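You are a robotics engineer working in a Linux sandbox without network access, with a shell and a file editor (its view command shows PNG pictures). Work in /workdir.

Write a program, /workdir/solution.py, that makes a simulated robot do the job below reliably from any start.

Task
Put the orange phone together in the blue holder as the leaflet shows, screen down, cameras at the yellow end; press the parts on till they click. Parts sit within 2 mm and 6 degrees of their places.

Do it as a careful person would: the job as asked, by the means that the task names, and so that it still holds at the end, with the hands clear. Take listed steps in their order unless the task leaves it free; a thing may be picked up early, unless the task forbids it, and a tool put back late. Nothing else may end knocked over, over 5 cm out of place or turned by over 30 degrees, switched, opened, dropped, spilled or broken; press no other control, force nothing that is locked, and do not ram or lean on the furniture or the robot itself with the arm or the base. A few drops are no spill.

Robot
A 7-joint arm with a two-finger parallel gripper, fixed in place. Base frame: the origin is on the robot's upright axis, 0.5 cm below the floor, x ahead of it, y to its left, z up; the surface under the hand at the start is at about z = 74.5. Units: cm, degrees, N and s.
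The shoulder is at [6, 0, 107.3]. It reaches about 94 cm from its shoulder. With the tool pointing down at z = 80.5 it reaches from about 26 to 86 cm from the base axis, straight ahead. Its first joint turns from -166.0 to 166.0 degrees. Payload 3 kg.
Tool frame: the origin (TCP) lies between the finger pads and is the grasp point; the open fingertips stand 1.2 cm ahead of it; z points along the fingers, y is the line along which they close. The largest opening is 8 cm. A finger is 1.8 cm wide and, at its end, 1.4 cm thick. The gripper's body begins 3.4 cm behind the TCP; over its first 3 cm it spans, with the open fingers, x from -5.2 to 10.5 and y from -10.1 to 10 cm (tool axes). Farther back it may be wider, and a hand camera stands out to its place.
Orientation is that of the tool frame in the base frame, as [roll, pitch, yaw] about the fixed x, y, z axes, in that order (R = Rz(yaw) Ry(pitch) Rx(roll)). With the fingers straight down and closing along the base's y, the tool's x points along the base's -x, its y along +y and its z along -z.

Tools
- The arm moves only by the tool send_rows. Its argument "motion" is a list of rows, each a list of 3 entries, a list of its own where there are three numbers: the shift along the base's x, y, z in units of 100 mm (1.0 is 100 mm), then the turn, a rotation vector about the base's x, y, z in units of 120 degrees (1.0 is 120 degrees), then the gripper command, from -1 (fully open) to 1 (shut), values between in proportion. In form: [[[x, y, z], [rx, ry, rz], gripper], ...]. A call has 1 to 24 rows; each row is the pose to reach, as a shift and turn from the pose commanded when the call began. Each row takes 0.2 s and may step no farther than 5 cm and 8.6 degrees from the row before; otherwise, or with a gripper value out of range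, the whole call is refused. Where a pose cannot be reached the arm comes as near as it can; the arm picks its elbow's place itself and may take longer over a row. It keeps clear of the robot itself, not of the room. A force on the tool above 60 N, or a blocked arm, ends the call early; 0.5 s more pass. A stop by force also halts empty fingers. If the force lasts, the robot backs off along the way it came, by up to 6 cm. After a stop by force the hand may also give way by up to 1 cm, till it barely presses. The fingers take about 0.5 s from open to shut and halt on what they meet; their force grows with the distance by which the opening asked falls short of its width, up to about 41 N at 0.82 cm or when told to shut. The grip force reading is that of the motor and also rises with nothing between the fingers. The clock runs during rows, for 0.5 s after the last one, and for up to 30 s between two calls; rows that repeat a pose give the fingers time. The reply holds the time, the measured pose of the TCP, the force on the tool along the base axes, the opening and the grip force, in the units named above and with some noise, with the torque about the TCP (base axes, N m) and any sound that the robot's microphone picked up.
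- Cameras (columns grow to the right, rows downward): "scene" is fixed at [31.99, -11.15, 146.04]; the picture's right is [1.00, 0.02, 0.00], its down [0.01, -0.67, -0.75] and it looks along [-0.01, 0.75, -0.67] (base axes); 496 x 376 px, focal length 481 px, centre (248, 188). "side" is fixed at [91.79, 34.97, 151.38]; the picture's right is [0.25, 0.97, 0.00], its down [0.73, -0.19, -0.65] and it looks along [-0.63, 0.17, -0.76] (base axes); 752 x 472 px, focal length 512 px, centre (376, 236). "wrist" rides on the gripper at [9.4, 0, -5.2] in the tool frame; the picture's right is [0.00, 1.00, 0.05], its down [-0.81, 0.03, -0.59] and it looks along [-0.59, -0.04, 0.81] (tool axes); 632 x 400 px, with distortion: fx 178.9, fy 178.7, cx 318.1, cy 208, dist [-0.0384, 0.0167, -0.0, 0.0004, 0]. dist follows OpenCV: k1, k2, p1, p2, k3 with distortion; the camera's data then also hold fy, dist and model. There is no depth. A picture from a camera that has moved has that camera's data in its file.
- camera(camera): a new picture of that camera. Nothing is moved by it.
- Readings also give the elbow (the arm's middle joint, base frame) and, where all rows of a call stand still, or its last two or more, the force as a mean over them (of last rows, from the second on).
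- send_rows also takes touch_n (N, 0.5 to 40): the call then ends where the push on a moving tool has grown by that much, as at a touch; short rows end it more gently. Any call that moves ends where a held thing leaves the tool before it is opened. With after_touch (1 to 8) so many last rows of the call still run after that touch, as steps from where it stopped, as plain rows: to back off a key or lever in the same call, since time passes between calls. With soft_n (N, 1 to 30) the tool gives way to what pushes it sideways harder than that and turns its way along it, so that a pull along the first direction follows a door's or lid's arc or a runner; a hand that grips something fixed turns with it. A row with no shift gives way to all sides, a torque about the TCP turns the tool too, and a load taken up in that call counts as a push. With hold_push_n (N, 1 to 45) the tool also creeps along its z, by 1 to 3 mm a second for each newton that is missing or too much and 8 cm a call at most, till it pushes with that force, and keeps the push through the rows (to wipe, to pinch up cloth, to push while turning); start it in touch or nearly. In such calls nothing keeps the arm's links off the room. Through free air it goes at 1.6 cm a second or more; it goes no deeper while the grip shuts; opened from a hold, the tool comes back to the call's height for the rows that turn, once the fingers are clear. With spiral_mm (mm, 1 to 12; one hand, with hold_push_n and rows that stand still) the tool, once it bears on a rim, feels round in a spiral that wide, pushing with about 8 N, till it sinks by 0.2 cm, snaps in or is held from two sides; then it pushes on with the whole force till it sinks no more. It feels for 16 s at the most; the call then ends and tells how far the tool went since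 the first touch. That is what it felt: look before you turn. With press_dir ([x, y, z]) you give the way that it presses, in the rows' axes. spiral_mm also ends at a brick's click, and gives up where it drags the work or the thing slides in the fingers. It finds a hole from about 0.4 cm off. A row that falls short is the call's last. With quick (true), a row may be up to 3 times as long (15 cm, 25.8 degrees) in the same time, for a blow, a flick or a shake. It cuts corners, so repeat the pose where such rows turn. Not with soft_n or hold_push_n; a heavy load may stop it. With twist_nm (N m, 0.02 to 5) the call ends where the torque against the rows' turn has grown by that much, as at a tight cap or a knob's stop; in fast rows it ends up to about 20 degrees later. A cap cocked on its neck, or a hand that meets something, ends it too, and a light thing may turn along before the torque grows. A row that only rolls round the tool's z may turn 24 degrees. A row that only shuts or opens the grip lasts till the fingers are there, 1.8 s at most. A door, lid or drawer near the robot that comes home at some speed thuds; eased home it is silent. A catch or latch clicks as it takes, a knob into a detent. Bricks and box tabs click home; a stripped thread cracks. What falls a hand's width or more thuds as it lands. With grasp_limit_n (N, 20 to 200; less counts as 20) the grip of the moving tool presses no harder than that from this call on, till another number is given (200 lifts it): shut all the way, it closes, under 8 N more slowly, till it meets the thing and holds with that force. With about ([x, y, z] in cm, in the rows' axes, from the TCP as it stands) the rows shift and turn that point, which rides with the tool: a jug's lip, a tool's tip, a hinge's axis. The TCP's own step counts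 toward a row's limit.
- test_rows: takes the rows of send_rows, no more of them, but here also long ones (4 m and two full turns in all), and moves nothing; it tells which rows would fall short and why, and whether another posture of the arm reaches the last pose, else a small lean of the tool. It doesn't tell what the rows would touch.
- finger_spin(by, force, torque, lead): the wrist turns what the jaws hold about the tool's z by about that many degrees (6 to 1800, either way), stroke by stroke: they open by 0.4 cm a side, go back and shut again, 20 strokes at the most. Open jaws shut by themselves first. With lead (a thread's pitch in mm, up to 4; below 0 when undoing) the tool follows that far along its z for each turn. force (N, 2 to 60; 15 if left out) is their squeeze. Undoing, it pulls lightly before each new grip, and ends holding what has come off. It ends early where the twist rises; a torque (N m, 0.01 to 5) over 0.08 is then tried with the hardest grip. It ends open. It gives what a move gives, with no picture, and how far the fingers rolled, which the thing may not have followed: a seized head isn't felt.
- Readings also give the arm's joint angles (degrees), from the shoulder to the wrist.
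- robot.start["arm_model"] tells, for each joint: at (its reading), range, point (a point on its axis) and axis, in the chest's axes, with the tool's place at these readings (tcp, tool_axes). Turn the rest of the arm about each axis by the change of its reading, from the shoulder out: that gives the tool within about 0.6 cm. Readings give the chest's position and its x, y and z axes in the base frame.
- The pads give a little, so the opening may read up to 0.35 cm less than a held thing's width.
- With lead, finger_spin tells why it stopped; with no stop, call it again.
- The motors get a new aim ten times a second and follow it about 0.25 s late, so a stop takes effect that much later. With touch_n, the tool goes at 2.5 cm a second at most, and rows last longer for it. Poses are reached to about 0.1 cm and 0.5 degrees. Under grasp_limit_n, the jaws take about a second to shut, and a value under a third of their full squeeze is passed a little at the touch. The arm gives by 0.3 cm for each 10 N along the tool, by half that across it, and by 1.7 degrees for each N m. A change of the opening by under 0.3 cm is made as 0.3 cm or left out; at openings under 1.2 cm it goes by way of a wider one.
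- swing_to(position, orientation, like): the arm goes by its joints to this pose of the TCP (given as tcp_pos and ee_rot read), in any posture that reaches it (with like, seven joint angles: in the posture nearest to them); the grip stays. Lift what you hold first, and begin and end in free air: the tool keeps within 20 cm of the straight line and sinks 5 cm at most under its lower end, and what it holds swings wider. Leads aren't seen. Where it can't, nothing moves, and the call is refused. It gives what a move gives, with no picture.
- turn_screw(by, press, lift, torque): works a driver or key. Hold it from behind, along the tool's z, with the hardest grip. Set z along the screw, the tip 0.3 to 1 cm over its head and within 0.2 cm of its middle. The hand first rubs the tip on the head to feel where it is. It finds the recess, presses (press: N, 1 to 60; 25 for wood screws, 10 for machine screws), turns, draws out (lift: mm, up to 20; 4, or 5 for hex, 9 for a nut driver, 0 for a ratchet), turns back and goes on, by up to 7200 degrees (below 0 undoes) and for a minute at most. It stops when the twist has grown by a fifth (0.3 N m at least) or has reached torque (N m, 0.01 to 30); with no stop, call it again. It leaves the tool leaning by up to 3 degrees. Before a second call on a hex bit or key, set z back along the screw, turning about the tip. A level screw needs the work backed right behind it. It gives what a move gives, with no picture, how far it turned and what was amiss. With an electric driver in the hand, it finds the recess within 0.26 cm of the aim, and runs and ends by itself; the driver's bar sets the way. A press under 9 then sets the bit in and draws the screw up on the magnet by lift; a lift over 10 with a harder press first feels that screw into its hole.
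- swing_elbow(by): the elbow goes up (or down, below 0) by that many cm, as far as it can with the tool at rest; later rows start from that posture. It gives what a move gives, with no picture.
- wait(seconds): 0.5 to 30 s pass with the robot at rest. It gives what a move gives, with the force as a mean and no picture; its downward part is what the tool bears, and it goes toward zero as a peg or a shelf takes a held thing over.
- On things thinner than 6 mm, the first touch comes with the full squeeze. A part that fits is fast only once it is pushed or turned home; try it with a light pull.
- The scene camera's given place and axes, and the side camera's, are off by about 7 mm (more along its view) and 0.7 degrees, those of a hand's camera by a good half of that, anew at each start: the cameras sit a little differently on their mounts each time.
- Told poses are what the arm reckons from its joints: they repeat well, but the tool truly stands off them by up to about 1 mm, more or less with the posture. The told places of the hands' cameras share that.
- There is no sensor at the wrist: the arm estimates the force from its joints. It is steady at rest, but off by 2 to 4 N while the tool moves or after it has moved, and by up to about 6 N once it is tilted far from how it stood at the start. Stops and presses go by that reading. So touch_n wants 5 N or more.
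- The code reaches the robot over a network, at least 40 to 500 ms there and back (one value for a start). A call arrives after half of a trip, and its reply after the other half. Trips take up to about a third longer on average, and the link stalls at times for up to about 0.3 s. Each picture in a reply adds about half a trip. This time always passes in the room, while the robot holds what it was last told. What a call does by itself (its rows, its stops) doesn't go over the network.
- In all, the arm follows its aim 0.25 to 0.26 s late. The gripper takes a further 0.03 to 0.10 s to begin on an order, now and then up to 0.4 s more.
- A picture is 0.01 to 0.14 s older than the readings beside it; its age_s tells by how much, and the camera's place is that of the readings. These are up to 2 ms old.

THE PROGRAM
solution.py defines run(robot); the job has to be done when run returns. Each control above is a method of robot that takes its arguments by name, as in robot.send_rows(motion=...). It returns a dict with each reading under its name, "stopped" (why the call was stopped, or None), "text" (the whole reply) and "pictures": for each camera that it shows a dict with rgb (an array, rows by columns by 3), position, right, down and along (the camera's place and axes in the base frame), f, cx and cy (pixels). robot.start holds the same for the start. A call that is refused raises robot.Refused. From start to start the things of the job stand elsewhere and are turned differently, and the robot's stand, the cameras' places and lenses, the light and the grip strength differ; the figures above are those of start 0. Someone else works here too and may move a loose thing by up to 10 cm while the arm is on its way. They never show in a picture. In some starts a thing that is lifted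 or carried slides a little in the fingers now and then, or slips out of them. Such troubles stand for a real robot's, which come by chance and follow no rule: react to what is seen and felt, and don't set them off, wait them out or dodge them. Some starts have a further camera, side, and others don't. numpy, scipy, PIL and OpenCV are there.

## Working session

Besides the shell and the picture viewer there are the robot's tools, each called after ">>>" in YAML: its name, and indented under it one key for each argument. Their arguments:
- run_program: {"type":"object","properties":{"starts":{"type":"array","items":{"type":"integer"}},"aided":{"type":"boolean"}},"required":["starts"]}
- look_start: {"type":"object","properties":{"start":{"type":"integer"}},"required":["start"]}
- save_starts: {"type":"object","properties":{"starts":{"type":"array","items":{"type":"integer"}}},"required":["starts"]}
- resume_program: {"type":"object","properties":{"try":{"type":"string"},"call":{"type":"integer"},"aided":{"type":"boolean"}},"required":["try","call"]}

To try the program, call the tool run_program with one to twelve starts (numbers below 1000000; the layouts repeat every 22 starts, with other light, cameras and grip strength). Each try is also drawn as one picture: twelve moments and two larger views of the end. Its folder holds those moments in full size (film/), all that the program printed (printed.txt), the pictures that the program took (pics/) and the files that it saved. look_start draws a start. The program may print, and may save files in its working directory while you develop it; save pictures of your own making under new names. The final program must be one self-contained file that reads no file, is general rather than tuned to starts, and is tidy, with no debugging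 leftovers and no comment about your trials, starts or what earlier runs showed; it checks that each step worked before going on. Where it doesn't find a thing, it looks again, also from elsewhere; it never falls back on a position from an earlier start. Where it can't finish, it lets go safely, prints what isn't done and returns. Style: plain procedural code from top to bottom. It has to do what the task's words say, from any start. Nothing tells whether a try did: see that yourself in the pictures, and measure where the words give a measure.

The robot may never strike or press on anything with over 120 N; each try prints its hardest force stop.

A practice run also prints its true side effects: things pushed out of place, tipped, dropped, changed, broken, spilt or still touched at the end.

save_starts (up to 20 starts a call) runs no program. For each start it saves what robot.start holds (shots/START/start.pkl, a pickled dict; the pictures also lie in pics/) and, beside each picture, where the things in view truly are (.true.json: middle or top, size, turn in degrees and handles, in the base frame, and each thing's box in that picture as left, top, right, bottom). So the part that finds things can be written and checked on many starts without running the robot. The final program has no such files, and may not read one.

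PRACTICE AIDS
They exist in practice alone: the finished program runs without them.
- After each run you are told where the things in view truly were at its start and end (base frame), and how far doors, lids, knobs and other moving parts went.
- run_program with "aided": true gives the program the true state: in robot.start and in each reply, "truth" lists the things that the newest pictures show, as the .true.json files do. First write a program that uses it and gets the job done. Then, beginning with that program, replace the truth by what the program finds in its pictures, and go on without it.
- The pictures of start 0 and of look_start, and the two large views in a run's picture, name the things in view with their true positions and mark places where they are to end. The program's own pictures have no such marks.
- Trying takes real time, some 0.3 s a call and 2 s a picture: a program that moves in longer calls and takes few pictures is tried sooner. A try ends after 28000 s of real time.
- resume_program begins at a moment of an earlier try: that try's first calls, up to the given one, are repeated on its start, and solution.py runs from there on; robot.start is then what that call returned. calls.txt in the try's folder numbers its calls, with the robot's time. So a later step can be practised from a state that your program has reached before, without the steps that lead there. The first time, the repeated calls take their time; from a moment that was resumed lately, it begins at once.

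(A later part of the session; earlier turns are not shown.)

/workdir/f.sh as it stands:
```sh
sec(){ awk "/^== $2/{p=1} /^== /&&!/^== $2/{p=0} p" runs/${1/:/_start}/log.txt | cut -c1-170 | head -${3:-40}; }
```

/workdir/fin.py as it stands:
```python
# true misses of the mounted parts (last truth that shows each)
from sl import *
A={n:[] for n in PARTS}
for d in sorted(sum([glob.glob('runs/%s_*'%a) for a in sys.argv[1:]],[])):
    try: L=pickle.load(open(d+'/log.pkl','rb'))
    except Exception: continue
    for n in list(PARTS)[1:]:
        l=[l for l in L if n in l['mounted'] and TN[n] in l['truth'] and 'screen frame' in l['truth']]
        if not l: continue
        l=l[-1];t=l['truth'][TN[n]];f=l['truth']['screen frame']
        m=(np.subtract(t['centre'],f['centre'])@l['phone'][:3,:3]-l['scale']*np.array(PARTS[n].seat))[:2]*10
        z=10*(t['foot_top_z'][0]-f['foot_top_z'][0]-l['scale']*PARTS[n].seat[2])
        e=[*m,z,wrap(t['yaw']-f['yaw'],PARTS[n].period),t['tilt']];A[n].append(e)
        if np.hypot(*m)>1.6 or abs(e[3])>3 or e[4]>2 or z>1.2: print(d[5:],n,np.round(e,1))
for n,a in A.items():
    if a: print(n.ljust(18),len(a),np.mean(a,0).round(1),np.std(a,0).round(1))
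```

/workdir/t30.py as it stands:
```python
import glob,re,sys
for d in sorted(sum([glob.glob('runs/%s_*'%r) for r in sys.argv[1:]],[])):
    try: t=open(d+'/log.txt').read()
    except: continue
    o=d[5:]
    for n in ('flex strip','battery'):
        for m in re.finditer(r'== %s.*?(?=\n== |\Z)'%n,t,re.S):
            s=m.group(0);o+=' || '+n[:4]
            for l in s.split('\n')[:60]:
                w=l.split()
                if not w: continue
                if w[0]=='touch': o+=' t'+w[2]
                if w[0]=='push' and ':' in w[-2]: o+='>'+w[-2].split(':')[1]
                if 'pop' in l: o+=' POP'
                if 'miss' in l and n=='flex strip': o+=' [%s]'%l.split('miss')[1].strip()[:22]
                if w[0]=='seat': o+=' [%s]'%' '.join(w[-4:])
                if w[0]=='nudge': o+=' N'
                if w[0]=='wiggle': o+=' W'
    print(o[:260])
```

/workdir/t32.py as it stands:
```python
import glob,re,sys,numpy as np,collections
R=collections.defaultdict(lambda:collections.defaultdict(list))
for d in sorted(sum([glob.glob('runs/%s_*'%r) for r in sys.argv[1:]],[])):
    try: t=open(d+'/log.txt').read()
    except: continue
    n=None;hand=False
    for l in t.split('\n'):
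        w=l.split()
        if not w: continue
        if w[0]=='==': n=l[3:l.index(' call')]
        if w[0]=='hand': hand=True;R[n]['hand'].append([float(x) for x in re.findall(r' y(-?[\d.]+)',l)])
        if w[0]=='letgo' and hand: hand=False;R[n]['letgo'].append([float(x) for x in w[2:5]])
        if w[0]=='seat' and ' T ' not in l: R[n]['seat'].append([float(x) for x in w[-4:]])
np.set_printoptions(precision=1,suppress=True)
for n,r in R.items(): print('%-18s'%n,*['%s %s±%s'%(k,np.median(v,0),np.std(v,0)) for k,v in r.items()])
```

>>> run_program:
  starts: [74,1003,1010,1021,1014,1016,1039,1034,1035]
  aided: true

```text
start 74: the program ran to its end; ended at 1201 s after 884 calls; force stops 0; side effects: none; picture: runs/051_start74/film.png
truly, at the start (base frame, cm): screen frame middle [23.2, 64.9, 76.6], turned 101.0 degrees; orange flex strip middle [53.1, 43.4, 76.7], turned -59.0 degrees; green main board middle [53.9, 51.0, 76.5], turned -47.0 degrees; blue charge board middle [45.9, 46.2, 76.6], turned 109.0 degrees; black earpiece middle [60.5, 41.9, 76.6], turned -59.0 degrees; silver memory module middle [63.3, 37.6, 76.5], turned -56.0 degrees; copper heat spreader middle [66.3, 32.9, 76.5], turned -77.0 degrees; large black camera middle [55.7, 39.0, 76.6], turned -59.0 degrees; white loudspeaker middle [51.0, 36.1, 76.6], turned -59.0 degrees; yellow-edged battery middle [25.8, 74.1, 76.5], turned 87.0 degrees; charging coil middle [17.4, 71.2, 76.4], turned -83.0 degrees; orange back shell middle [18.1, 81.8, 76.5], turned 93.0 degrees; lens cover middle [54.1, 31.4, 76.6], turned -31.0 degrees; module rest middle [55.5, 39.4, 75.5], turned -59.0 degrees
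truly, at the end (base frame, cm): screen frame middle [39.3, 58.3, 77.1], turned -47.0 degrees; orange flex strip middle [38.5, 57.6, 77.5], turned -47.0 degrees; green main board middle [42.3, 61.0, 77.3], turned -47.0 degrees; blue charge board middle [35.6, 55.0, 77.4], turned -47.0 degrees; black earpiece middle [44.1, 60.7, 77.6], turned -46.0 degrees; silver memory module middle [42.8, 59.8, 77.5], turned -47.0 degrees; copper heat spreader middle [41.2, 61.5, 77.5], turned -48.0 degrees; large black camera middle [42.0, 63.0, 77.6], turned -47.0 degrees; white loudspeaker middle [36.4, 53.7, 77.6], turned -47.0 degrees; yellow-edged battery middle [38.6, 57.6, 77.4], turned -48.0 degrees; charging coil middle [38.6, 57.6, 77.6], turned -48.0 degrees; orange back shell middle [39.3, 58.3, 77.5], turned -47.0 degrees; lens cover middle [42.4, 62.5, 78.2], turned -47.0 degrees; round fingerprint reader middle [41.0, 59.9, 78.2], turned 122.0 degrees; leaflet middle [58.4, 75.8, 88.9], turned -45.0 degrees; housing parts rest middle [22.0, 72.6, 75.8], turned -72.0 degrees
screen frame: it is not in the fingers
vibration motor: it is not in the fingers
lens cover: it is not in the fingers

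start 1003: the program ran to its end; ended at 1167 s after 807 calls; force stops 0; side effects: none; picture: runs/051_start1003/film.png
truly, at the start (base frame, cm): screen frame middle [31.8, 69.0, 75.7], turned 11.0 degrees; orange flex strip middle [52.7, 46.4, 75.6], turned -28.0 degrees; green main board middle [50.1, 53.6, 75.4], turned 155.0 degrees; blue charge board middle [45.3, 45.5, 75.5], turned -27.0 degrees; black earpiece middle [59.8, 48.7, 75.5], turned -28.0 degrees; silver memory module middle [64.4, 46.3, 75.4], turned -28.0 degrees; copper heat spreader middle [68.6, 43.6, 75.4], turned 142.0 degrees; large black camera middle [57.2, 44.0, 75.6], turned -28.0 degrees; small gold camera middle [63.9, 34.6, 75.6], turned -38.0 degrees; round vibration motor middle [61.7, 41.4, 75.5], turned -31.0 degrees; white loudspeaker middle [55.2, 39.4, 75.5], turned 146.0 degrees; yellow-edged battery middle [23.5, 78.4, 75.6], turned -25.0 degrees; charging coil middle [19.8, 69.4, 75.5], turned -40.0 degrees; orange back shell middle [11.4, 76.1, 75.6], turned -13.0 degrees; lens cover middle [59.1, 36.8, 75.5], turned -44.0 degrees; round fingerprint reader middle [66.4, 39.2, 75.5], turned 126.0 degrees
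truly, at the end (base frame, cm): screen frame middle [42.2, 62.8, 76.3], turned -50.0 degrees; orange flex strip middle [41.3, 62.1, 76.6], turned -49.0 degrees; green main board middle [45.5, 65.7, 76.5], turned -50.0 degrees; blue charge board middle [38.0, 59.3, 76.6], turned -50.0 degrees; copper heat spreader middle [44.3, 66.2, 76.7], turned 131.0 degrees; large black camera middle [45.3, 67.8, 76.9], turned -50.0 degrees; white loudspeaker middle [38.8, 57.9, 76.8], turned 131.0 degrees; yellow-edged battery middle [41.3, 62.1, 76.6], turned -49.0 degrees; charging coil middle [41.3, 62.1, 76.8], turned -49.0 degrees; orange back shell middle [42.2, 62.8, 76.7], turned -50.0 degrees; lens cover middle [45.8, 67.2, 77.5], turned -49.0 degrees; round fingerprint reader middle [44.1, 64.5, 77.4], turned -178.0 degrees; leaflet middle [60.9, 81.0, 86.5], turned -57.0 degrees; housing parts rest middle [21.6, 74.5, 74.9], turned -19.0 degrees; module rest middle [56.8, 44.2, 74.4], turned -28.0 degrees

start 1010: the program ran to its end; ended at 1121 s after 828 calls; force stops 0; side effects: none; picture: runs/051_start1010/film.png
truly, at the start (base frame, cm): screen frame middle [14.2, 68.2, 76.0], turned 143.0 degrees; orange flex strip middle [38.1, 47.5, 75.8], turned -27.0 degrees; green main board middle [34.0, 55.2, 75.7], turned 5.0 degrees; blue charge board middle [29.8, 46.6, 75.8], turned 165.0 degrees; black earpiece middle [46.2, 49.9, 75.7], turned 158.0 degrees; silver memory module middle [51.8, 47.1, 75.7], turned 172.0 degrees; copper heat spreader middle [57.2, 44.2, 75.6], turned 144.0 degrees; large black camera middle [48.9, 41.7, 75.8], turned -34.0 degrees; small gold camera middle [43.6, 45.1, 75.8], turned 151.0 degrees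; round vibration motor middle [54.4, 39.2, 75.7], turned -27.0 degrees; white loudspeaker middle [40.4, 39.2, 75.7], turned 176.0 degrees; yellow-edged battery middle [6.9, 79.2, 75.9], turned -35.0 degrees; charging coil middle [0.5, 70.8, 75.8], turned 154.0 degrees; orange back shell middle [-6.3, 80.1, 76.0], turned -52.0 degrees; lens cover middle [46.7, 36.5, 75.7], turned 173.0 degrees; round fingerprint reader middle [51.7, 33.9, 75.7], turned -32.0 degrees
truly, at the end (base frame, cm): screen frame middle [26.1, 66.8, 76.7], turned -36.0 degrees; orange flex strip middle [25.4, 65.9, 77.0], turned -36.0 degrees; green main board middle [28.8, 70.5, 76.8], turned -36.0 degrees; blue charge board middle [22.7, 62.2, 77.0], turned -36.0 degrees; black earpiece middle [31.0, 70.5, 77.2], turned 143.0 degrees; silver memory module middle [29.7, 69.2, 77.1], turned 144.0 degrees; copper heat spreader middle [27.5, 70.8, 77.1], turned 144.0 degrees; large black camera middle [28.1, 72.6, 77.3], turned -36.0 degrees; small gold camera middle [29.4, 71.6, 77.3], turned 143.0 degrees; round vibration motor middle [21.3, 62.9, 77.2], turned -3.0 degrees; white loudspeaker middle [23.9, 61.0, 77.2], turned 144.0 degrees; yellow-edged battery middle [25.4, 65.9, 77.0], turned -36.0 degrees; charging coil middle [25.4, 65.9, 77.2], turned 144.0 degrees; orange back shell middle [26.1, 66.8, 77.1], turned -36.0 degrees; lens cover middle [28.8, 72.1, 77.9], turned 144.0 degrees; round fingerprint reader middle [27.7, 69.0, 77.9], turned -9.0 degrees

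start 1021: the program ran to its end; ended at 1234 s after 841 calls; force stops 0; side effects: none; picture: runs/051_start1021/film.png
truly, at the start (base frame, cm): screen frame middle [15.0, 69.7, 75.6], turned 138.0 degrees; orange flex strip middle [43.8, 57.9, 75.4], turned -40.0 degrees; green main board middle [42.1, 65.3, 75.2], turned 144.0 degrees; blue charge board middle [36.6, 59.1, 75.3], turned 144.0 degrees; black earpiece middle [51.3, 58.7, 75.3], turned -40.0 degrees; silver memory module middle [44.5, 50.6, 75.2], turned 131.0 degrees; copper heat spreader middle [59.6, 51.8, 75.2], turned -40.0 degrees; large black camera middle [47.8, 54.6, 75.4], turned -40.0 degrees; small gold camera middle [52.0, 51.1, 75.4], turned -40.0 degrees; round vibration motor middle [56.1, 47.3, 75.3], turned -11.0 degrees; white loudspeaker middle [55.4, 54.8, 75.3], turned 145.0 degrees; yellow-edged battery middle [9.7, 78.3, 75.5], turned -33.0 degrees; charging coil middle [3.7, 70.7, 75.4], turned 146.0 degrees; orange back shell middle [-1.8, 82.1, 75.5], turned -24.0 degrees; lens cover middle [48.7, 46.7, 75.3], turned 122.0 degrees; round fingerprint reader middle [52.6, 43.2, 75.2], turned 146.0 degrees
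truly, at the end (base frame, cm): screen frame middle [30.5, 70.7, 76.2], turned -38.0 degrees; orange flex strip middle [29.8, 69.7, 76.6], turned -38.0 degrees; green main board middle [33.3, 74.2, 76.4], turned -38.0 degrees; blue charge board middle [27.0, 66.1, 76.5], turned -38.0 degrees; black earpiece middle [35.5, 74.2, 76.7], turned -38.0 degrees; silver memory module middle [34.2, 72.9, 76.7], turned 142.0 degrees; copper heat spreader middle [32.1, 74.5, 76.7], turned -38.0 degrees; large black camera middle [32.7, 76.4, 76.8], turned -37.0 degrees; small gold camera middle [34.0, 75.3, 76.8], turned -38.0 degrees; round vibration motor middle [25.6, 66.9, 76.7], turned -7.0 degrees; white loudspeaker middle [28.1, 64.9, 76.8], turned 142.0 degrees; yellow-edged battery middle [29.8, 69.7, 76.6], turned -38.0 degrees; charging coil middle [29.8, 69.7, 76.8], turned 142.0 degrees; orange back shell middle [20.6, 48.1, 74.1], turned -38.0 degrees; lens cover middle [48.7, 46.7, 75.3], turned 122.0 degrees; round fingerprint reader middle [52.6, 43.2, 75.2], turned 146.0 degrees
flex strip: it lies beside its seat
Not done: lost. Parts not in the phone: back shell, fingerprint reader, lens cover.

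start 1014: the program ran to its end; ended at 1150 s after 833 calls; force stops 0; side effects: none; picture: runs/051_start1014/film.png
truly, at the start (base frame, cm): screen frame middle [67.1, 11.6, 76.4], turned -86.0 degrees; orange flex strip middle [56.3, 44.4, 76.4], turned 80.0 degrees; green main board middle [50.0, 38.5, 76.2], turned 74.0 degrees; blue charge board middle [59.3, 37.5, 76.3], turned -74.0 degrees; black earpiece middle [51.7, 51.1, 76.2], turned 80.0 degrees; silver memory module middle [52.7, 56.9, 76.2], turned 80.0 degrees; copper heat spreader middle [54.3, 62.9, 76.1], turned -104.0 degrees; large black camera middle [57.3, 50.1, 76.3], turned 80.0 degrees; small gold camera middle [58.4, 55.9, 76.3], turned 80.0 degrees; round vibration motor middle [59.5, 61.7, 76.2], turned 80.0 degrees; white loudspeaker middle [63.0, 49.0, 76.3], turned 80.0 degrees; yellow-edged battery middle [67.3, -1.3, 76.3], turned -101.0 degrees; charging coil middle [77.2, 2.1, 76.2], turned 141.0 degrees; orange back shell middle [73.9, -11.1, 76.4], turned -57.0 degrees; lens cover middle [63.6, 54.9, 76.2], turned 69.0 degrees; round fingerprint reader middle [65.0, 60.9, 76.2], turned 64.0 degrees
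truly, at the end (base frame, cm): screen frame middle [70.0, 28.7, 77.1], turned -76.0 degrees; orange flex strip middle [68.9, 28.5, 77.4], turned 104.0 degrees; green main board middle [74.4, 29.8, 77.2], turned -76.0 degrees; blue charge board middle [64.5, 27.3, 77.3], turned -76.0 degrees; black earpiece middle [76.0, 28.4, 77.5], turned 104.0 degrees; silver memory module middle [74.2, 28.2, 77.5], turned 104.0 degrees; copper heat spreader middle [73.6, 30.8, 77.5], turned -78.0 degrees; large black camera middle [75.2, 31.8, 77.6], turned 14.0 degrees; small gold camera middle [75.6, 30.2, 77.6], turned 12.0 degrees; round vibration motor middle [63.8, 28.8, 77.5], turned -13.0 degrees; white loudspeaker middle [64.6, 25.7, 77.6], turned 104.0 degrees; yellow-edged battery middle [68.9, 28.4, 77.4], turned -76.0 degrees; charging coil middle [68.9, 28.4, 77.6], turned 104.0 degrees; orange back shell middle [70.0, 28.7, 77.5], turned -76.0 degrees; lens cover middle [75.3, 31.1, 78.2], turned 105.0 degrees; round fingerprint reader middle [72.6, 29.4, 78.2], turned -31.0 degrees

start 1016: the program ran to its end; ended at 1321 s after 818 calls; force stops 0; side effects: none; picture: runs/051_start1016/film.png
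truly, at the start (base frame, cm): screen frame middle [58.6, -2.4, 75.9], turned 82.0 degrees; orange flex strip middle [59.5, 31.1, 75.9], turned -105.0 degrees; green main board middle [53.7, 26.1, 75.7], turned 91.0 degrees; blue charge board middle [63.2, 24.5, 75.8], turned 82.0 degrees; black earpiece middle [54.8, 37.9, 75.8], turned 80.0 degrees; silver memory module middle [68.7, 47.2, 75.7], turned -97.0 degrees; copper heat spreader middle [57.0, 49.4, 75.7], turned 66.0 degrees; large black camera middle [60.4, 37.1, 75.8], turned 65.0 degrees; small gold camera middle [61.7, 42.4, 75.8], turned 80.0 degrees; round vibration motor middle [62.9, 48.3, 75.8], turned 91.0 degrees; white loudspeaker middle [66.7, 36.0, 75.8], turned 99.0 degrees; yellow-edged battery middle [53.5, -11.4, 75.8], turned 60.0 degrees; charging coil middle [61.9, -12.1, 75.8], turned 87.0 degrees; orange back shell middle [54.5, -20.6, 75.9], turned 81.0 degrees; lens cover middle [67.4, 41.2, 75.8], turned 98.0 degrees; round fingerprint reader middle [55.8, 43.5, 75.7], turned -100.0 degrees
truly, at the end (base frame, cm): screen frame middle [67.0, 11.7, 76.5], turned -91.0 degrees; orange flex strip middle [66.0, 11.8, 76.8], turned -91.0 degrees; green main board middle [71.1, 11.7, 76.7], turned -91.0 degrees; blue charge board middle [62.0, 11.8, 76.8], turned -91.0 degrees; black earpiece middle [72.1, 10.1, 76.9], turned 89.0 degrees; silver memory module middle [70.6, 10.4, 76.9], turned -91.0 degrees; copper heat spreader middle [70.6, 12.7, 76.9], turned 88.0 degrees; large black camera middle [72.2, 13.3, 77.0], turned -1.0 degrees; small gold camera middle [72.2, 11.8, 77.0], turned -3.0 degrees; round vibration motor middle [61.8, 13.2, 76.9], turned 52.0 degrees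; white loudspeaker middle [61.7, 10.4, 77.0], turned 90.0 degrees; yellow-edged battery middle [66.0, 11.8, 76.8], turned -91.0 degrees; charging coil middle [66.0, 11.8, 77.0], turned 89.0 degrees; orange back shell middle [67.0, 11.7, 76.9], turned -91.0 degrees; lens cover middle [72.2, 12.6, 77.6], turned 89.0 degrees; round fingerprint reader middle [69.4, 11.7, 77.6], turned -140.0 degrees

start 1039: the program ran to its end; ended at 1110 s after 809 calls; force stops 0; side effects: none; picture: runs/051_start1039/film.png
truly, at the start (base frame, cm): screen frame middle [68.2, 10.4, 75.1], turned -99.0 degrees; orange flex strip middle [55.1, -18.6, 75.0], turned -72.0 degrees; green main board middle [57.8, -10.6, 74.8], turned -71.0 degrees; blue charge board middle [48.2, -13.6, 74.9], turned -82.0 degrees; black earpiece middle [62.9, -22.0, 74.9], turned 113.0 degrees; silver memory module middle [64.8, -27.6, 74.8], turned 98.0 degrees; copper heat spreader middle [66.2, -33.0, 74.8], turned -72.0 degrees; large black camera middle [60.6, -35.1, 74.9], turned 141.0 degrees; small gold camera middle [54.3, -36.4, 74.9], turned 124.0 degrees; round vibration motor middle [56.6, -23.7, 74.9], turned 84.0 degrees; white loudspeaker middle [51.1, -26.2, 74.9], turned -71.0 degrees; yellow-edged battery middle [73.6, 19.1, 75.0], turned -73.0 degrees; charging coil middle [65.0, 20.5, 74.9], turned 81.0 degrees; orange back shell middle [69.5, 30.2, 75.0], turned 68.0 degrees; lens cover middle [52.8, -31.0, 74.8], turned 102.0 degrees; round fingerprint reader middle [58.5, -29.6, 74.8], turned 91.0 degrees
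truly, at the end (base frame, cm): screen frame middle [67.5, 0.5, 75.7], turned -101.0 degrees; orange flex strip middle [66.5, 0.7, 76.0], turned -100.0 degrees; green main board middle [71.6, -0.3, 75.8], turned -101.0 degrees; blue charge board middle [62.4, 1.4, 75.9], turned -101.0 degrees; black earpiece middle [72.4, -2.1, 76.1], turned 79.0 degrees; silver memory module middle [70.8, -1.5, 76.1], turned 78.0 degrees; copper heat spreader middle [71.3, 0.9, 76.0], turned -100.0 degrees; large black camera middle [73.0, 1.1, 76.2], turned 170.0 degrees; small gold camera middle [72.7, -0.4, 76.2], turned 168.0 degrees; round vibration motor middle [62.4, 2.9, 76.1], turned 95.0 degrees; white loudspeaker middle [61.9, 0.0, 76.1], turned -100.0 degrees; yellow-edged battery middle [66.5, 0.7, 76.0], turned -101.0 degrees; charging coil middle [66.5, 0.7, 76.2], turned 79.0 degrees; orange back shell middle [67.5, 0.5, 76.1], turned -101.0 degrees; lens cover middle [72.9, 0.4, 76.7], turned 79.0 degrees; round fingerprint reader middle [69.9, 0.0, 76.7], turned 115.0 degrees
flex strip: it lies beside its seat

start 1034: the program ran to its end; ended at 1237 s after 913 calls; force stops 0; side effects: none; picture: runs/051_start1034/film.png
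truly, at the start (base frame, cm): screen frame middle [27.0, 75.8, 76.6], turned 157.0 degrees; orange flex strip middle [51.1, 50.2, 76.4], turned -69.0 degrees; green main board middle [53.8, 58.1, 76.2], turned 125.0 degrees; blue charge board middle [44.6, 54.4, 76.4], turned 123.0 degrees; black earpiece middle [58.2, 47.9, 76.3], turned -71.0 degrees; silver memory module middle [48.0, 43.3, 76.2], turned 104.0 degrees; copper heat spreader middle [62.0, 37.6, 76.2], turned 129.0 degrees; large black camera middle [55.1, 40.1, 76.4], turned -81.0 degrees; small gold camera middle [52.8, 45.0, 76.4], turned 104.0 degrees; round vibration motor middle [56.9, 35.4, 76.3], turned -69.0 degrees; white loudspeaker middle [60.6, 42.1, 76.3], turned -63.0 degrees; yellow-edged battery middle [16.3, 82.6, 76.5], turned 158.0 degrees; charging coil middle [13.9, 73.4, 76.4], turned -13.0 degrees; orange back shell middle [5.0, 79.5, 76.6], turned 176.0 degrees; lens cover middle [49.6, 37.8, 76.3], turned 98.0 degrees; round fingerprint reader middle [51.5, 33.2, 76.3], turned -69.0 degrees
truly, at the end (base frame, cm): screen frame middle [36.1, 66.1, 77.3], turned -37.0 degrees; orange flex strip middle [35.4, 65.1, 77.6], turned -36.0 degrees; green main board middle [38.8, 69.7, 77.4], turned -37.0 degrees; blue charge board middle [32.7, 61.5, 77.5], turned -37.0 degrees; silver memory module middle [39.7, 68.4, 77.7], turned 144.0 degrees; copper heat spreader middle [37.6, 70.0, 77.7], turned 144.0 degrees; large black camera middle [38.1, 71.8, 77.8], turned -37.0 degrees; white loudspeaker middle [33.9, 60.3, 77.8], turned -37.0 degrees; yellow-edged battery middle [35.4, 65.1, 77.6], turned -37.0 degrees; charging coil middle [35.4, 65.1, 77.8], turned -37.0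 degrees; orange back shell middle [36.1, 66.1, 77.7], turned -36.0 degrees; lens cover middle [38.7, 71.3, 78.5], turned 145.0 degrees; round fingerprint reader middle [37.7, 68.2, 78.4], turned -51.0 degrees; leaflet middle [54.2, 86.3, 87.2], turned -43.0 degrees; housing parts rest middle [15.5, 78.1, 75.8], turned -15.0 degrees; module rest middle [52.9, 45.8, 75.3], turned -69.0 degrees

start 1035: the program ran to its end; ended at 1687 s after 1100 calls; force stops 0; side effects: none; picture: runs/051_start1035/film.png
truly, at the start (base frame, cm): screen frame middle [64.8, 5.9, 75.2], turned -82.0 degrees; orange flex strip middle [51.4, 39.6, 75.1], turned 99.0 degrees; green main board middle [47.6, 32.5, 75.0], turned -108.0 degrees; blue charge board middle [57.1, 34.7, 75.1], turned 101.0 degrees; black earpiece middle [44.8, 43.7, 75.0], turned 99.0 degrees; silver memory module middle [43.9, 48.9, 75.0], turned 99.0 degrees; copper heat spreader middle [43.1, 53.9, 74.9], turned -81.0 degrees; large black camera middle [54.8, 56.2, 75.1], turned 111.0 degrees; small gold camera middle [49.7, 49.9, 75.1], turned 99.0 degrees; round vibration motor middle [48.8, 55.1, 75.0], turned 99.0 degrees; white loudspeaker middle [56.4, 45.6, 75.0], turned 99.0 degrees; yellow-edged battery middle [62.0, -6.1, 75.1], turned 98.0 degrees; charging coil middle [71.3, -5.4, 75.0], turned -71.0 degrees; orange back shell middle [67.3, -15.5, 75.2], turned -79.0 degrees; lens cover middle [55.5, 51.4, 75.0], turned 116.0 degrees; round fingerprint reader middle [50.7, 44.7, 75.0], turned -75.0 degrees
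truly, at the end (base frame, cm): screen frame middle [65.3, 21.8, 75.8], turned -89.0 degrees; orange flex strip middle [64.2, 21.8, 76.2], turned 91.0 degrees; green main board middle [69.6, 21.9, 76.0], turned -89.0 degrees; blue charge board middle [59.9, 21.7, 76.1], turned -89.0 degrees; black earpiece middle [70.9, 20.3, 76.3], turned 91.0 degrees; silver memory module middle [69.1, 20.5, 76.3], turned 91.0 degrees; copper heat spreader middle [69.1, 23.0, 76.2], turned -89.0 degrees; large black camera middle [70.8, 23.7, 76.4], turned 91.0 degrees; small gold camera middle [70.8, 22.1, 76.4], turned 91.0 degrees; round vibration motor middle [59.6, 23.2, 76.3], turned 35.0 degrees; white loudspeaker middle [59.7, 20.1, 76.3], turned 91.0 degrees; yellow-edged battery middle [64.2, 21.8, 76.2], turned -89.0 degrees; charging coil middle [64.2, 21.8, 76.4], turned -89.0 degrees; orange back shell middle [65.3, 21.8, 76.3], turned -89.0 degrees; lens cover middle [70.8, 22.9, 77.0], turned 91.0 degrees; round fingerprint reader middle [67.8, 21.9, 77.0], turned -120.0 degrees
screen frame: it is not in the fingers
re-pressed battery 1 battery
re-pressed battery 1 battery
```

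```bash
cd /workdir; . ./f.sh; sec 051:1021 "back shell" 30; python t30.py 051; python t32.py 051; python fin.py 051
```

```text
== back shell call 740 t 1052.6
  phone 81 0.2 0.1 -0.02 share 0.39
  loc 82  U1.35/0.79 D0.52/0.52 (-1.78 82.15 74.93) -24.2 tilt 0   T[-1.8, 82.1] -24/0 z[74.9, 76.2]
  loc 83  U1.26/0.75 D0.53/0.54 (-1.77 82.16 74.90) -24.2 tilt 0   T[-1.8, 82.1] -24/0 z[74.9, 76.2]
  take 759 off 0.3 -0.3 0.0 open 6.32/6.41 lean 0 wrist -31
  letgo 763 -0.1 -0.0 -0.4 [-0.2, 0.8, -0.6]
   gf [(6.35, 19.0), (6.48, 0.0), (7.66, 0.2), (7.66, 0.1)]
  phone 84 0.1 -0.1 -0.04 share 0.36
  loc 85  U0.68/0.49 D0.40/0.41 U~0.37/0.54 D~0.00/0.01 (19.24 46.44 73.49) 142.7 tilt 0   T[20.6, 48.1] -38/0 z[73.5, 74.7]
  loc 86  U1.25/0.64 D0.48/0.49 U~1.29/0.68 D~0.39/0.40 (20.53 48.08 73.49) -37.5 tilt 0   T[20.6, 48.1] -38/0 z[73.5, 74.7]
  sight 87 0.74 (20.5 48.1) 0.49 (20.3 47.5)
  loc 88  U0.39/0.61 D0.44/0.45 U~0.84/0.71 D~0.36/0.37 (20.54 48.15 73.49) -37.6 tilt 0   T[20.6, 48.1] -38/0 z[73.5, 74.7]
  loc 89  U0.59/0.57 D0.40/0.40 U~0.31/0.43 D~0.44/0.45 (20.31 47.83 73.49) -37.4 tilt 0   T[20.6, 48.1] -38/0 z[73.5, 74.7]
  sight 90 0.37 (23.0 52.1) 0.24 (23.4 52.5)
  sight 91 0.37 (23.8 51.8) 0.25 (23.8 52.0)
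  sight 92 0.25 (18.7 54.3) 0.14 (19.2 54.2)
  sight 93 0.10 (29.0 48.2) -0.01 (29.1 48.1)
  sight 94 0.27 (17.0 74.0) 0.14 (37.1 61.6)
  sight 95 0.27 (37.9 60.9) 0.16 (37.9 60.9)
  sight 96 0.27 (16.2 74.7) 0.12 (7.8 80.7)
  sight 97 0.26 (38.7 60.2) 0.13 (38.7 60.3)
  sight 98 0.29 (-4.0 79.0) 0.19 (-4.2 79.3)
  sight 99 0.03 (48.4 35.1) -0.08 (48.5 35.1)
  sight 100 0.09 (41.5 67.0) -0.03 (42.0 67.3)
  sight 101 0.25 (44.9 62.9) 0.11 (44.9 63.0)
  sight 102 0.27 (4.1 83.2) 0.16 (4.1 83.4)
  sight 103 0.24 (55.1 46.2) 0.13 (55.3 46.4)
  sight 104 0.03 (25.5 83.5) -0.09 (25.6 83.5)
  sight 105 0.27 (55.1 54.3) 0.14 (55.3 54.3)
  sight 106 0.24 (-3.8 74.0) 0.11 (-4.8 79.7)
051_start1003 || flex t-0.3>-0.5 t-0.1>-0.5 [0.8 -0.4 -0.4 -0.2  T[] || batt [-0.5 0.2 1.0 0] t0.5>-0.4 t-0.1>-0.6 t-0.2>-0.3
051_start1010 || flex t-0.7>-0.8 t-0.6>-1.0 [-0.2 -1.4 -1.0 0.1  T[] || batt W [-0.3 0.7 0.0 0] t0.1>-0.7 t-0.5>-1.1 t0.5>-0.5
051_start1014 || flex t2.2>0.9 t0.8>-0.2 [-1.4 0.6 -0.5 0.4  T[6] || batt [0.3 0.5 0.0 0] t0.2>-0.4 t-0.6>-1.0 t-0.6>-0.7
051_start1016 || flex t0.6>0.0 t-0.2>-0.5 [-0.1 0.9 -0.6 0.2  T[6] || batt [0.1 0.6 0.0 0] t0.1>-0.2 t-0.2>-0.5 t0.8>-0.6
051_start1021 || flex t-0.4>-1.3 t-0.4>-0.8 [0.0 3.3 -1.3 -0.3  T[2] [0.4 1.3 -0.5 -0.2  T[2] N t-0.4>-0.8 t-0.4>-1.1 [0.2 0.3 -0.3 -0.2  T[2] || batt [-0.8 0.0 0.0 0] t0.1>-0.8 t-0.1>-1.0 t0.6>-0.9
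051_start1034 || flex t-0.4>-0.8 t-0.2>-0.6 [-0.1 0.6 -1.0 0.2  T[3] || batt [0.4 -0.2 0.0 0] t0.2>-0.8 t-0.4>-1.3 t0.8>-0.8
051_start1035 || flex t-0.5>-0.9 t-0.5>-0.7 [0.1 -0.2 -1.1 0.1  T[6] || flex [1.6 0.6 -0.6 1.9  T[64] N t0.7>-0.0 t-0.0>-0.5 [1.1 1.0 -0.9 2.0  T[64] || flex [1.1 0.7 -0.6 1.5  T[64] N t0.7>0.1 t-0.1>-0.6 [1.1 0.5 -0.5 1.9  T[64] || batt [-0.2 0.4 0.0 0] t0.9>
051_start1039 || flex t0.3>-0.8 t0.7>-0.5 [-1.8 1.7 -0.7 1.7  T[6] [-1.3 1.0 -0.6 1.7  T[6] N t-0.3>-0.7 t-0.3>-0.7 [-0.4 0.5 -0.8 -0.3  T[] || batt W [-0.1 0.7 0.0 0] t-0.1>-0.8 t-0.2>-0.8 t0.6>-0.7
051_start74 || flex t-0.6>-0.8 t-0.3>-0.6 [-0.0 0.6 -1.2 -0.0  T[] || batt [1.1 -0.0 0.0 0] t0.3>-0.9 t-0.2>-1.0 t0.5>-0.8
screen frame       hand [-0.2 -0.4]±[0.9 0.9] letgo [ 0.  -0.1 -0.1]±[0.8 0.2 0.9]
charge board       hand [0.5 1. ]±[0.4 0.5] letgo [0.2 0.1 1.4]±[0.2 0.2 0.3]
main board         hand [0.8 0.8]±[0.6 0.8] letgo [0.1 0.3 0.3]±[0.3 0.5 0.8]
flex strip         hand [0.1 0.2]±[0.7 0.5] letgo [ 0.1  0.  -0.1]±[0.2 0.3 0.8]
earpiece           hand [ 0.4 -0.4]±[0.6 0.8] letgo [0.  0.1 0.5]±[0.2 0.3 0.6]
memory module      hand [0.  0.1]±[0.4 0.8] letgo [0.  0.2 0.9]±[0.2 0.2 0.6]
heat spreader      hand [0.7 0.2]±[0.8 1.1] letgo [ 0.  -0.2  4.1]±[0.5 0.2 0.2]
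large camera       hand [-0.2 -0.1]±[0.6 0.7] letgo [ 0.2 -0.2  0.5]±[0.2 0.2 0.4]
small camera       hand [0. 0.]±[0.5 0.7] letgo [0.  0.  4.9]±[0.2 0.2 0.4]
loudspeaker        hand [0.4 0.5]±[0.6 0.4] letgo [ 0.  -0.1  1.7]±[0.2 0.1 0.3]
vibration motor    hand [0.4 0.3]±[0.7 0.7] letgo [0.1 0.1 2.2]±[0.2 0.2 0.2]
battery            hand [-0.2  0.1]±[0.6 0.6] letgo [0.1 0.1 0. ]±[0.3 0.3 1.1]
charging coil      hand [0.9 0.6]±[0.3 0.4] letgo [ 0.  -0.1 -0.4]±[0.4 0.2 0.1]
back shell         hand [-0.2 -0.2]±[0.3 0.4] letgo [-0.1 -0.2  0.1]±[0.4 0.1 0.3]
fingerprint reader hand [0.5 0.2]±[0.4 0.6] letgo [0.1 0.1 0.5]±[0.2 0.3 0.4]
lens cover         hand [0.6 0.5]±[0.4 0.8] letgo [-0.1 -0.2  0.6]±[0.2 0.2 0.5]
051_start74 main board [ 1.6 -0.1 -0.7  0.   0. ]
charge board       9 [-0.1  0.1 -0.3 -0.1  0. ] [0.5 0.3 0.3 0.3 0. ]
main board         9 [ 0.1  0.  -0.3  0.   0. ] [0.7 0.4 0.3 0.  0. ]
flex strip         9 [-0.   0.1 -0.3  0.1  0. ] [0.4 0.5 0.3 0.3 0. ]
earpiece           9 [-0.4 -0.1  0.   0.1  0. ] [0.6 0.3 0.3 0.7 0. ]
memory module      9 [-0.1  0.1  0.  -0.1  0. ] [0.5 0.4 0.3 0.3 0. ]
heat spreader      9 [ 0.1  0.   0.2 -0.2  0. ] [0.7 0.4 0.2 0.9 0. ]
large camera       9 [ 0.4 -0.   0.2  0.2  0. ] [0.6 0.2 0.2 0.4 0. ]
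small camera       9 [ 0.1 -0.3  0.2 -0.7  0. ] [0.8 0.3 0.2 0.8 0. ]
loudspeaker        9 [-0.2  0.2  0.2  0.2  0. ] [0.4 0.5 0.2 0.4 0. ]
vibration motor    9 [0.4 0.3 0.2 0.  0. ] [0.5 0.4 0.2 0.  0. ]
battery            9 [ 0.   0.3 -0.4 -0.2  0. ] [0.3 0.3 0.3 0.6 0. ]
charging coil      9 [ 0.   0.3 -0.2  0.   0. ] [0.3 0.3 0.4 0.5 0. ]
back shell         8 [-0.  -0.  -0.4  0.   0. ] [0.  0.  0.4 0.5 0. ]
fingerprint reader 8 [-0.1 -0.4 -0.1  0.   0. ] [0.5 0.5 0.6 0.  0. ]
```

```bash
cd /workdir; python sl.py 051:1021 85,86,88,89; . ./f.sh; awk '/^== battery/{p=1} /^== charging/{p=0} p' runs/051_start1035/log.txt | cut -c1-160 | grep -v "gf \|phone" | head -120
```

```text
== battery call 582 t 921.7
  loc 71  U1.51/0.76 D0.48/0.46 (61.86 -6.10 74.69) 97.9 tilt 0   T[62.0, -6.1] 98/0 z[74.8, 75.4]
  take 596 off 0.2 -0.1 -0.1 open 5.20/5.23 lean 0 wrist 194
  hand 72  | 0.66 y-0.3 r-1.6 | 0.74 y-0.0 r-2.1 (64.30 21.80 77.38) -88.7  T[64.1, 21.8] -89/1 z[77.5, 78.1]
  letgo 610 -0.3 0.4 -1.4 [1.0, 0.2, 3.7]
  seat battery: 1.55/0.81 0.0 0.9 -0.6 -0.1 T -0.2 0.4 0.0 0
  touch 621 0.9 lean 0
  push 629  8/1:0.4 17/1:0.1 25/1:0.1 36/1:0.1 42/-0:-0.0 46/1:-0.0 50/0:-0.1 0/2:1.0
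  touch 633 -0.0 lean 0
  push 641  8/-1:-0.2 17/-1:-0.3 24/-1:-0.4 34/0:-0.5 42/-1:-0.6 47/-3:-0.7 50/-1:-0.7 2/-0:-0.1
  touch 645 0.7 lean 0
    ! 647 ['heard: snap'] (64.20 21.71 77.78) -178.9
    ! 649 ['heard: pop'] (64.23 21.68 77.82) -178.9
  push 649  8/-1:0.4 16/0:0.2 26/-2:0.2 0/-2:0.6
  touch 652 0.8 lean 0
    ! 654 ['heard: snap'] (64.24 21.73 77.77) -178.8
    ! 656 ['heard: pop'] (64.23 21.73 77.82) -178.8
  push 656  9/0:0.3 19/0:0.1 27/0:0.1 2/1:0.6
  touch 659 0.7 lean 0
    ! 661 ['heard: snap'] (64.20 21.72 77.77) -178.7
    ! 663 ['heard: pop'] (64.21 21.72 77.82) -178.7
  push 663  9/0:0.4 18/2:0.1 27/-0:-0.0 1/1:0.6
  touch 666 0.8 lean 0
    ! 669 ['heard: snap'] (64.28 21.75 77.76) -178.8
    ! 671 ['heard: pop'] (64.28 21.76 77.81) -178.7
  push 671  8/0:0.4 17/2:0.4 27/-0:-0.0 36/-1:-0.0 1/2:0.5
  ** 672 re-pressed battery 1 battery
  loc 74  U1.62/0.86 D0.57/0.55 (64.35 21.80 75.96) -88.4 tilt 0 miss -0.6 1.3 -0.3 0.4  T[64.2, 21.8] -89/0 z[76.0, 76.6]
  take 683 off -0.7 -0.3 0.2 open 5.17/5.23 lean 0 wrist -19
  letgo 686 0.1 0.1 -0.1 [1.0, -0.9, 1.1]
  loc 75  U1.58/0.85 D0.60/0.59 (48.48 21.35 73.22) -88.7 tilt 0   T[48.3, 21.4] -89/0 z[73.2, 73.8]
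== flex strip call 694 t 1095.0
  loc 77  U1.19/0.82 D0.42/0.33 y0.45/0.30 (64.30 21.60 75.83) -86.9 tilt 0 miss 1.6 0.6 -0.6 1.9  T[64.2, 21.6] 93/2 z[75.8, 76.7]
  nudge 709  1/1:16.3 1/-1:4.5 1/0:5.0 -0/2:4.9 -1/0:4.6 0/1:0.1 0/-1:15.5
  touch 712 0.7 lean 0
  push 718  9/-1:0.3 18/1:-0.0 24/0:-0.0 27/0:-0.0 32/-2:-0.0 1/0:0.7
  touch 722 -0.0 lean 0
  push 728  11/-1:-0.3 18/1:-0.4 24/-0:-0.4 27/0:-0.5 31/0:-0.5 3/0:-0.1
  loc 78  U1.19/0.81 D0.43/0.34 y0.42/0.26 (64.34 21.64 75.80) -86.9 tilt 0 miss 1.1 1.0 -0.9 2.0  T[64.2, 21.6] 93/2 z[75.8, 76.7]
== battery call 733 t 1147.4
  loc 80  U1.58/0.85 D0.61/0.59 (48.49 21.34 73.22) -88.8 tilt 0   T[48.3, 21.4] -89/0 z[73.2, 73.8]
  take 747 off -0.0 -0.3 -0.3 open 5.17/5.23 lean 0 wrist -25
  hand 81  | 0.83 y-0.3 r-0.1 | 0.76 y-0.6 r-0.0 (64.24 21.77 77.46) -88.8  T[64.1, 21.7] -89/0 z[77.4, 78.0]
  wiggle (0.15,) -0.6
  letgo 757 -0.3 0.7 1.8 [3.4, 0.8, 2.1]
  seat battery: 1.53/0.78 0.4 1.2 -0.5 0.2 T 0.8 0.4 0.0 0
  touch 768 0.7 lean 0
  push 776  10/1:0.3 19/2:0.2 28/-0:0.1 36/-0:0.1 44/-0:-0.0 48/0:-0.1 52/-1:-0.1 2/1:0.8
  touch 780 -0.1 lean 0
  push 789  8/-2:-0.3 15/-2:-0.4 24/0:-0.5 33/-1:-0.6 42/-2:-0.7 44/-3:-0.7 46/-0:-0.7 52/-3:-0.7 -1/-0:-0.0
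  touch 793 0.9 lean 0
    ! 795 ['heard: snap'] (64.20 21.76 77.78) -178.8
    ! 797 ['heard: pop'] (64.21 21.76 77.83) -178.8
  push 797  10/-1:0.6 18/1:0.2 28/-1:0.2 2/1:0.7
  touch 800 0.6 lean 0
    ! 802 ['heard: snap'] (64.22 21.80 77.78) -178.8
    ! 804 ['heard: pop'] (64.21 21.76 77.85) -178.8
  push 804  10/2:0.2 18/2:0.2 28/-0:0.1 1/2:0.9
  touch 807 0.8 lean 0
    ! 810 ['heard: snap'] (64.24 21.81 77.77) -178.8
    ! 812 ['heard: pop'] (64.24 21.81 77.82) -178.8
  push 812  9/1:0.4 19/-1:0.4 27/1:0.1 36/1:0.1 1/1:0.6
  touch 815 0.7 lean 0
    ! 817 ['heard: snap'] (64.26 21.78 77.75) -178.8
    ! 819 ['heard: pop'] (64.26 21.78 77.80) -178.8
  push 819  8/1:0.3 18/-1:-0.1 26/0:-0.1 1/-0:0.4
  ** 820 re-pressed battery 1 battery
  loc 83  U1.53/0.78 D0.11/0.10 (64.38 21.76 75.96) -89.0 tilt 0 miss 0.1 1.5 -0.3 -0.2  T[64.3, 21.8] -89/0 z[76.0, 76.6]
  take 831 off -0.4 -0.2 -0.0 open 5.16/5.23 lean 0 wrist -19
  letgo 834 0.2 0.6 0.0 [-0.5, 1.4, -0.4]
  loc 84  U1.61/0.87 D0.60/0.59 (48.66 18.34 73.22) -88.5 tilt 0   T[48.5, 18.4] -89/0 z[73.2, 73.8]
== flex strip call 842 t 1309.2
  loc 86  U1.14/0.80 D0.41/0.32 y0.67/0.52 (64.36 21.65 75.84) -87.4 tilt 0 miss 1.1 0.7 -0.6 1.5  T[64.3, 21.6] 93/2 z[75.8, 76.7]
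  nudge 857  1/-1:15.6 1/1:5.0 1/1:5.1 -0/0:5.2 -0/0:5.1 2/1:-0.3 -2/1:15.0
  touch 860 0.7 lean 0
  push 866  11/0:0.3 20/1:0.2 25/1:0.1 28/-0:0.1 32/-1:0.1 2/1:0.9
  touch 870 -0.1 lean 0
  push 876  9/-2:-0.3 17/-3:-0.4 22/-2:-0.5 23/2:-0.5 31/-2:-0.6 1/-0:-0.1
  loc 87  U1.16/0.81 D0.40/0.31 y0.39/0.27 (64.34 21.65 75.85) -87.0 tilt 0 miss 1.1 0.5 -0.5 1.9  T[64.3, 21.7] 93/2 z[75.8, 76.7]
== battery call 881 t 1361.8
  loc 89  U1.59/0.86 D0.60/0.59 (48.67 18.33 73.22) -88.7 tilt 0   T[48.5, 18.4] -89/0 z[73.2, 73.8]
  take 894 off 0.2 -0.2 -0.4 open 5.17/5.23 lean 0 wrist -22
  hand 90  | 0.78 y-0.3 r0.0 | 0.85 y-0.5 r0.2 (64.25 21.80 77.46) -88.6  T[64.1, 21.8] -88/0 z[77.4, 78.0]
  wiggle (0.15,) 0.5
  wiggle (0.25,) -2.0
  letgo 905 -0.3 0.2 0.8 [5.1, 1.6, 0.5]
  seat battery: 1.56/0.82 0.1 0.8 -0.6 -0.2 T -0.2 0.4 0.0 0
  touch 916 0.7 lean 0
  push 923  10/1:0.3 20/-2:0.2 29/-0:0.2 38/-1:0.1 43/-0:-0.0 48/-2:-0.0 1/1:0.6
  touch 927 -0.3 lean 0
  push 935  9/1:-0.5 18/1:-0.6 27/-2:-0.6 35/-3:-0.6 42/0:-0.7 46/-2:-0.7 51/-1:-0.7 2/0:-0.0
  touch 939 0.7 lean 0
    ! 940 ['heard: snap'] (64.16 21.73 77.70) -179.1
  push 942  8/2:-0.6 17/0:-0.7 0/2:0.4
```

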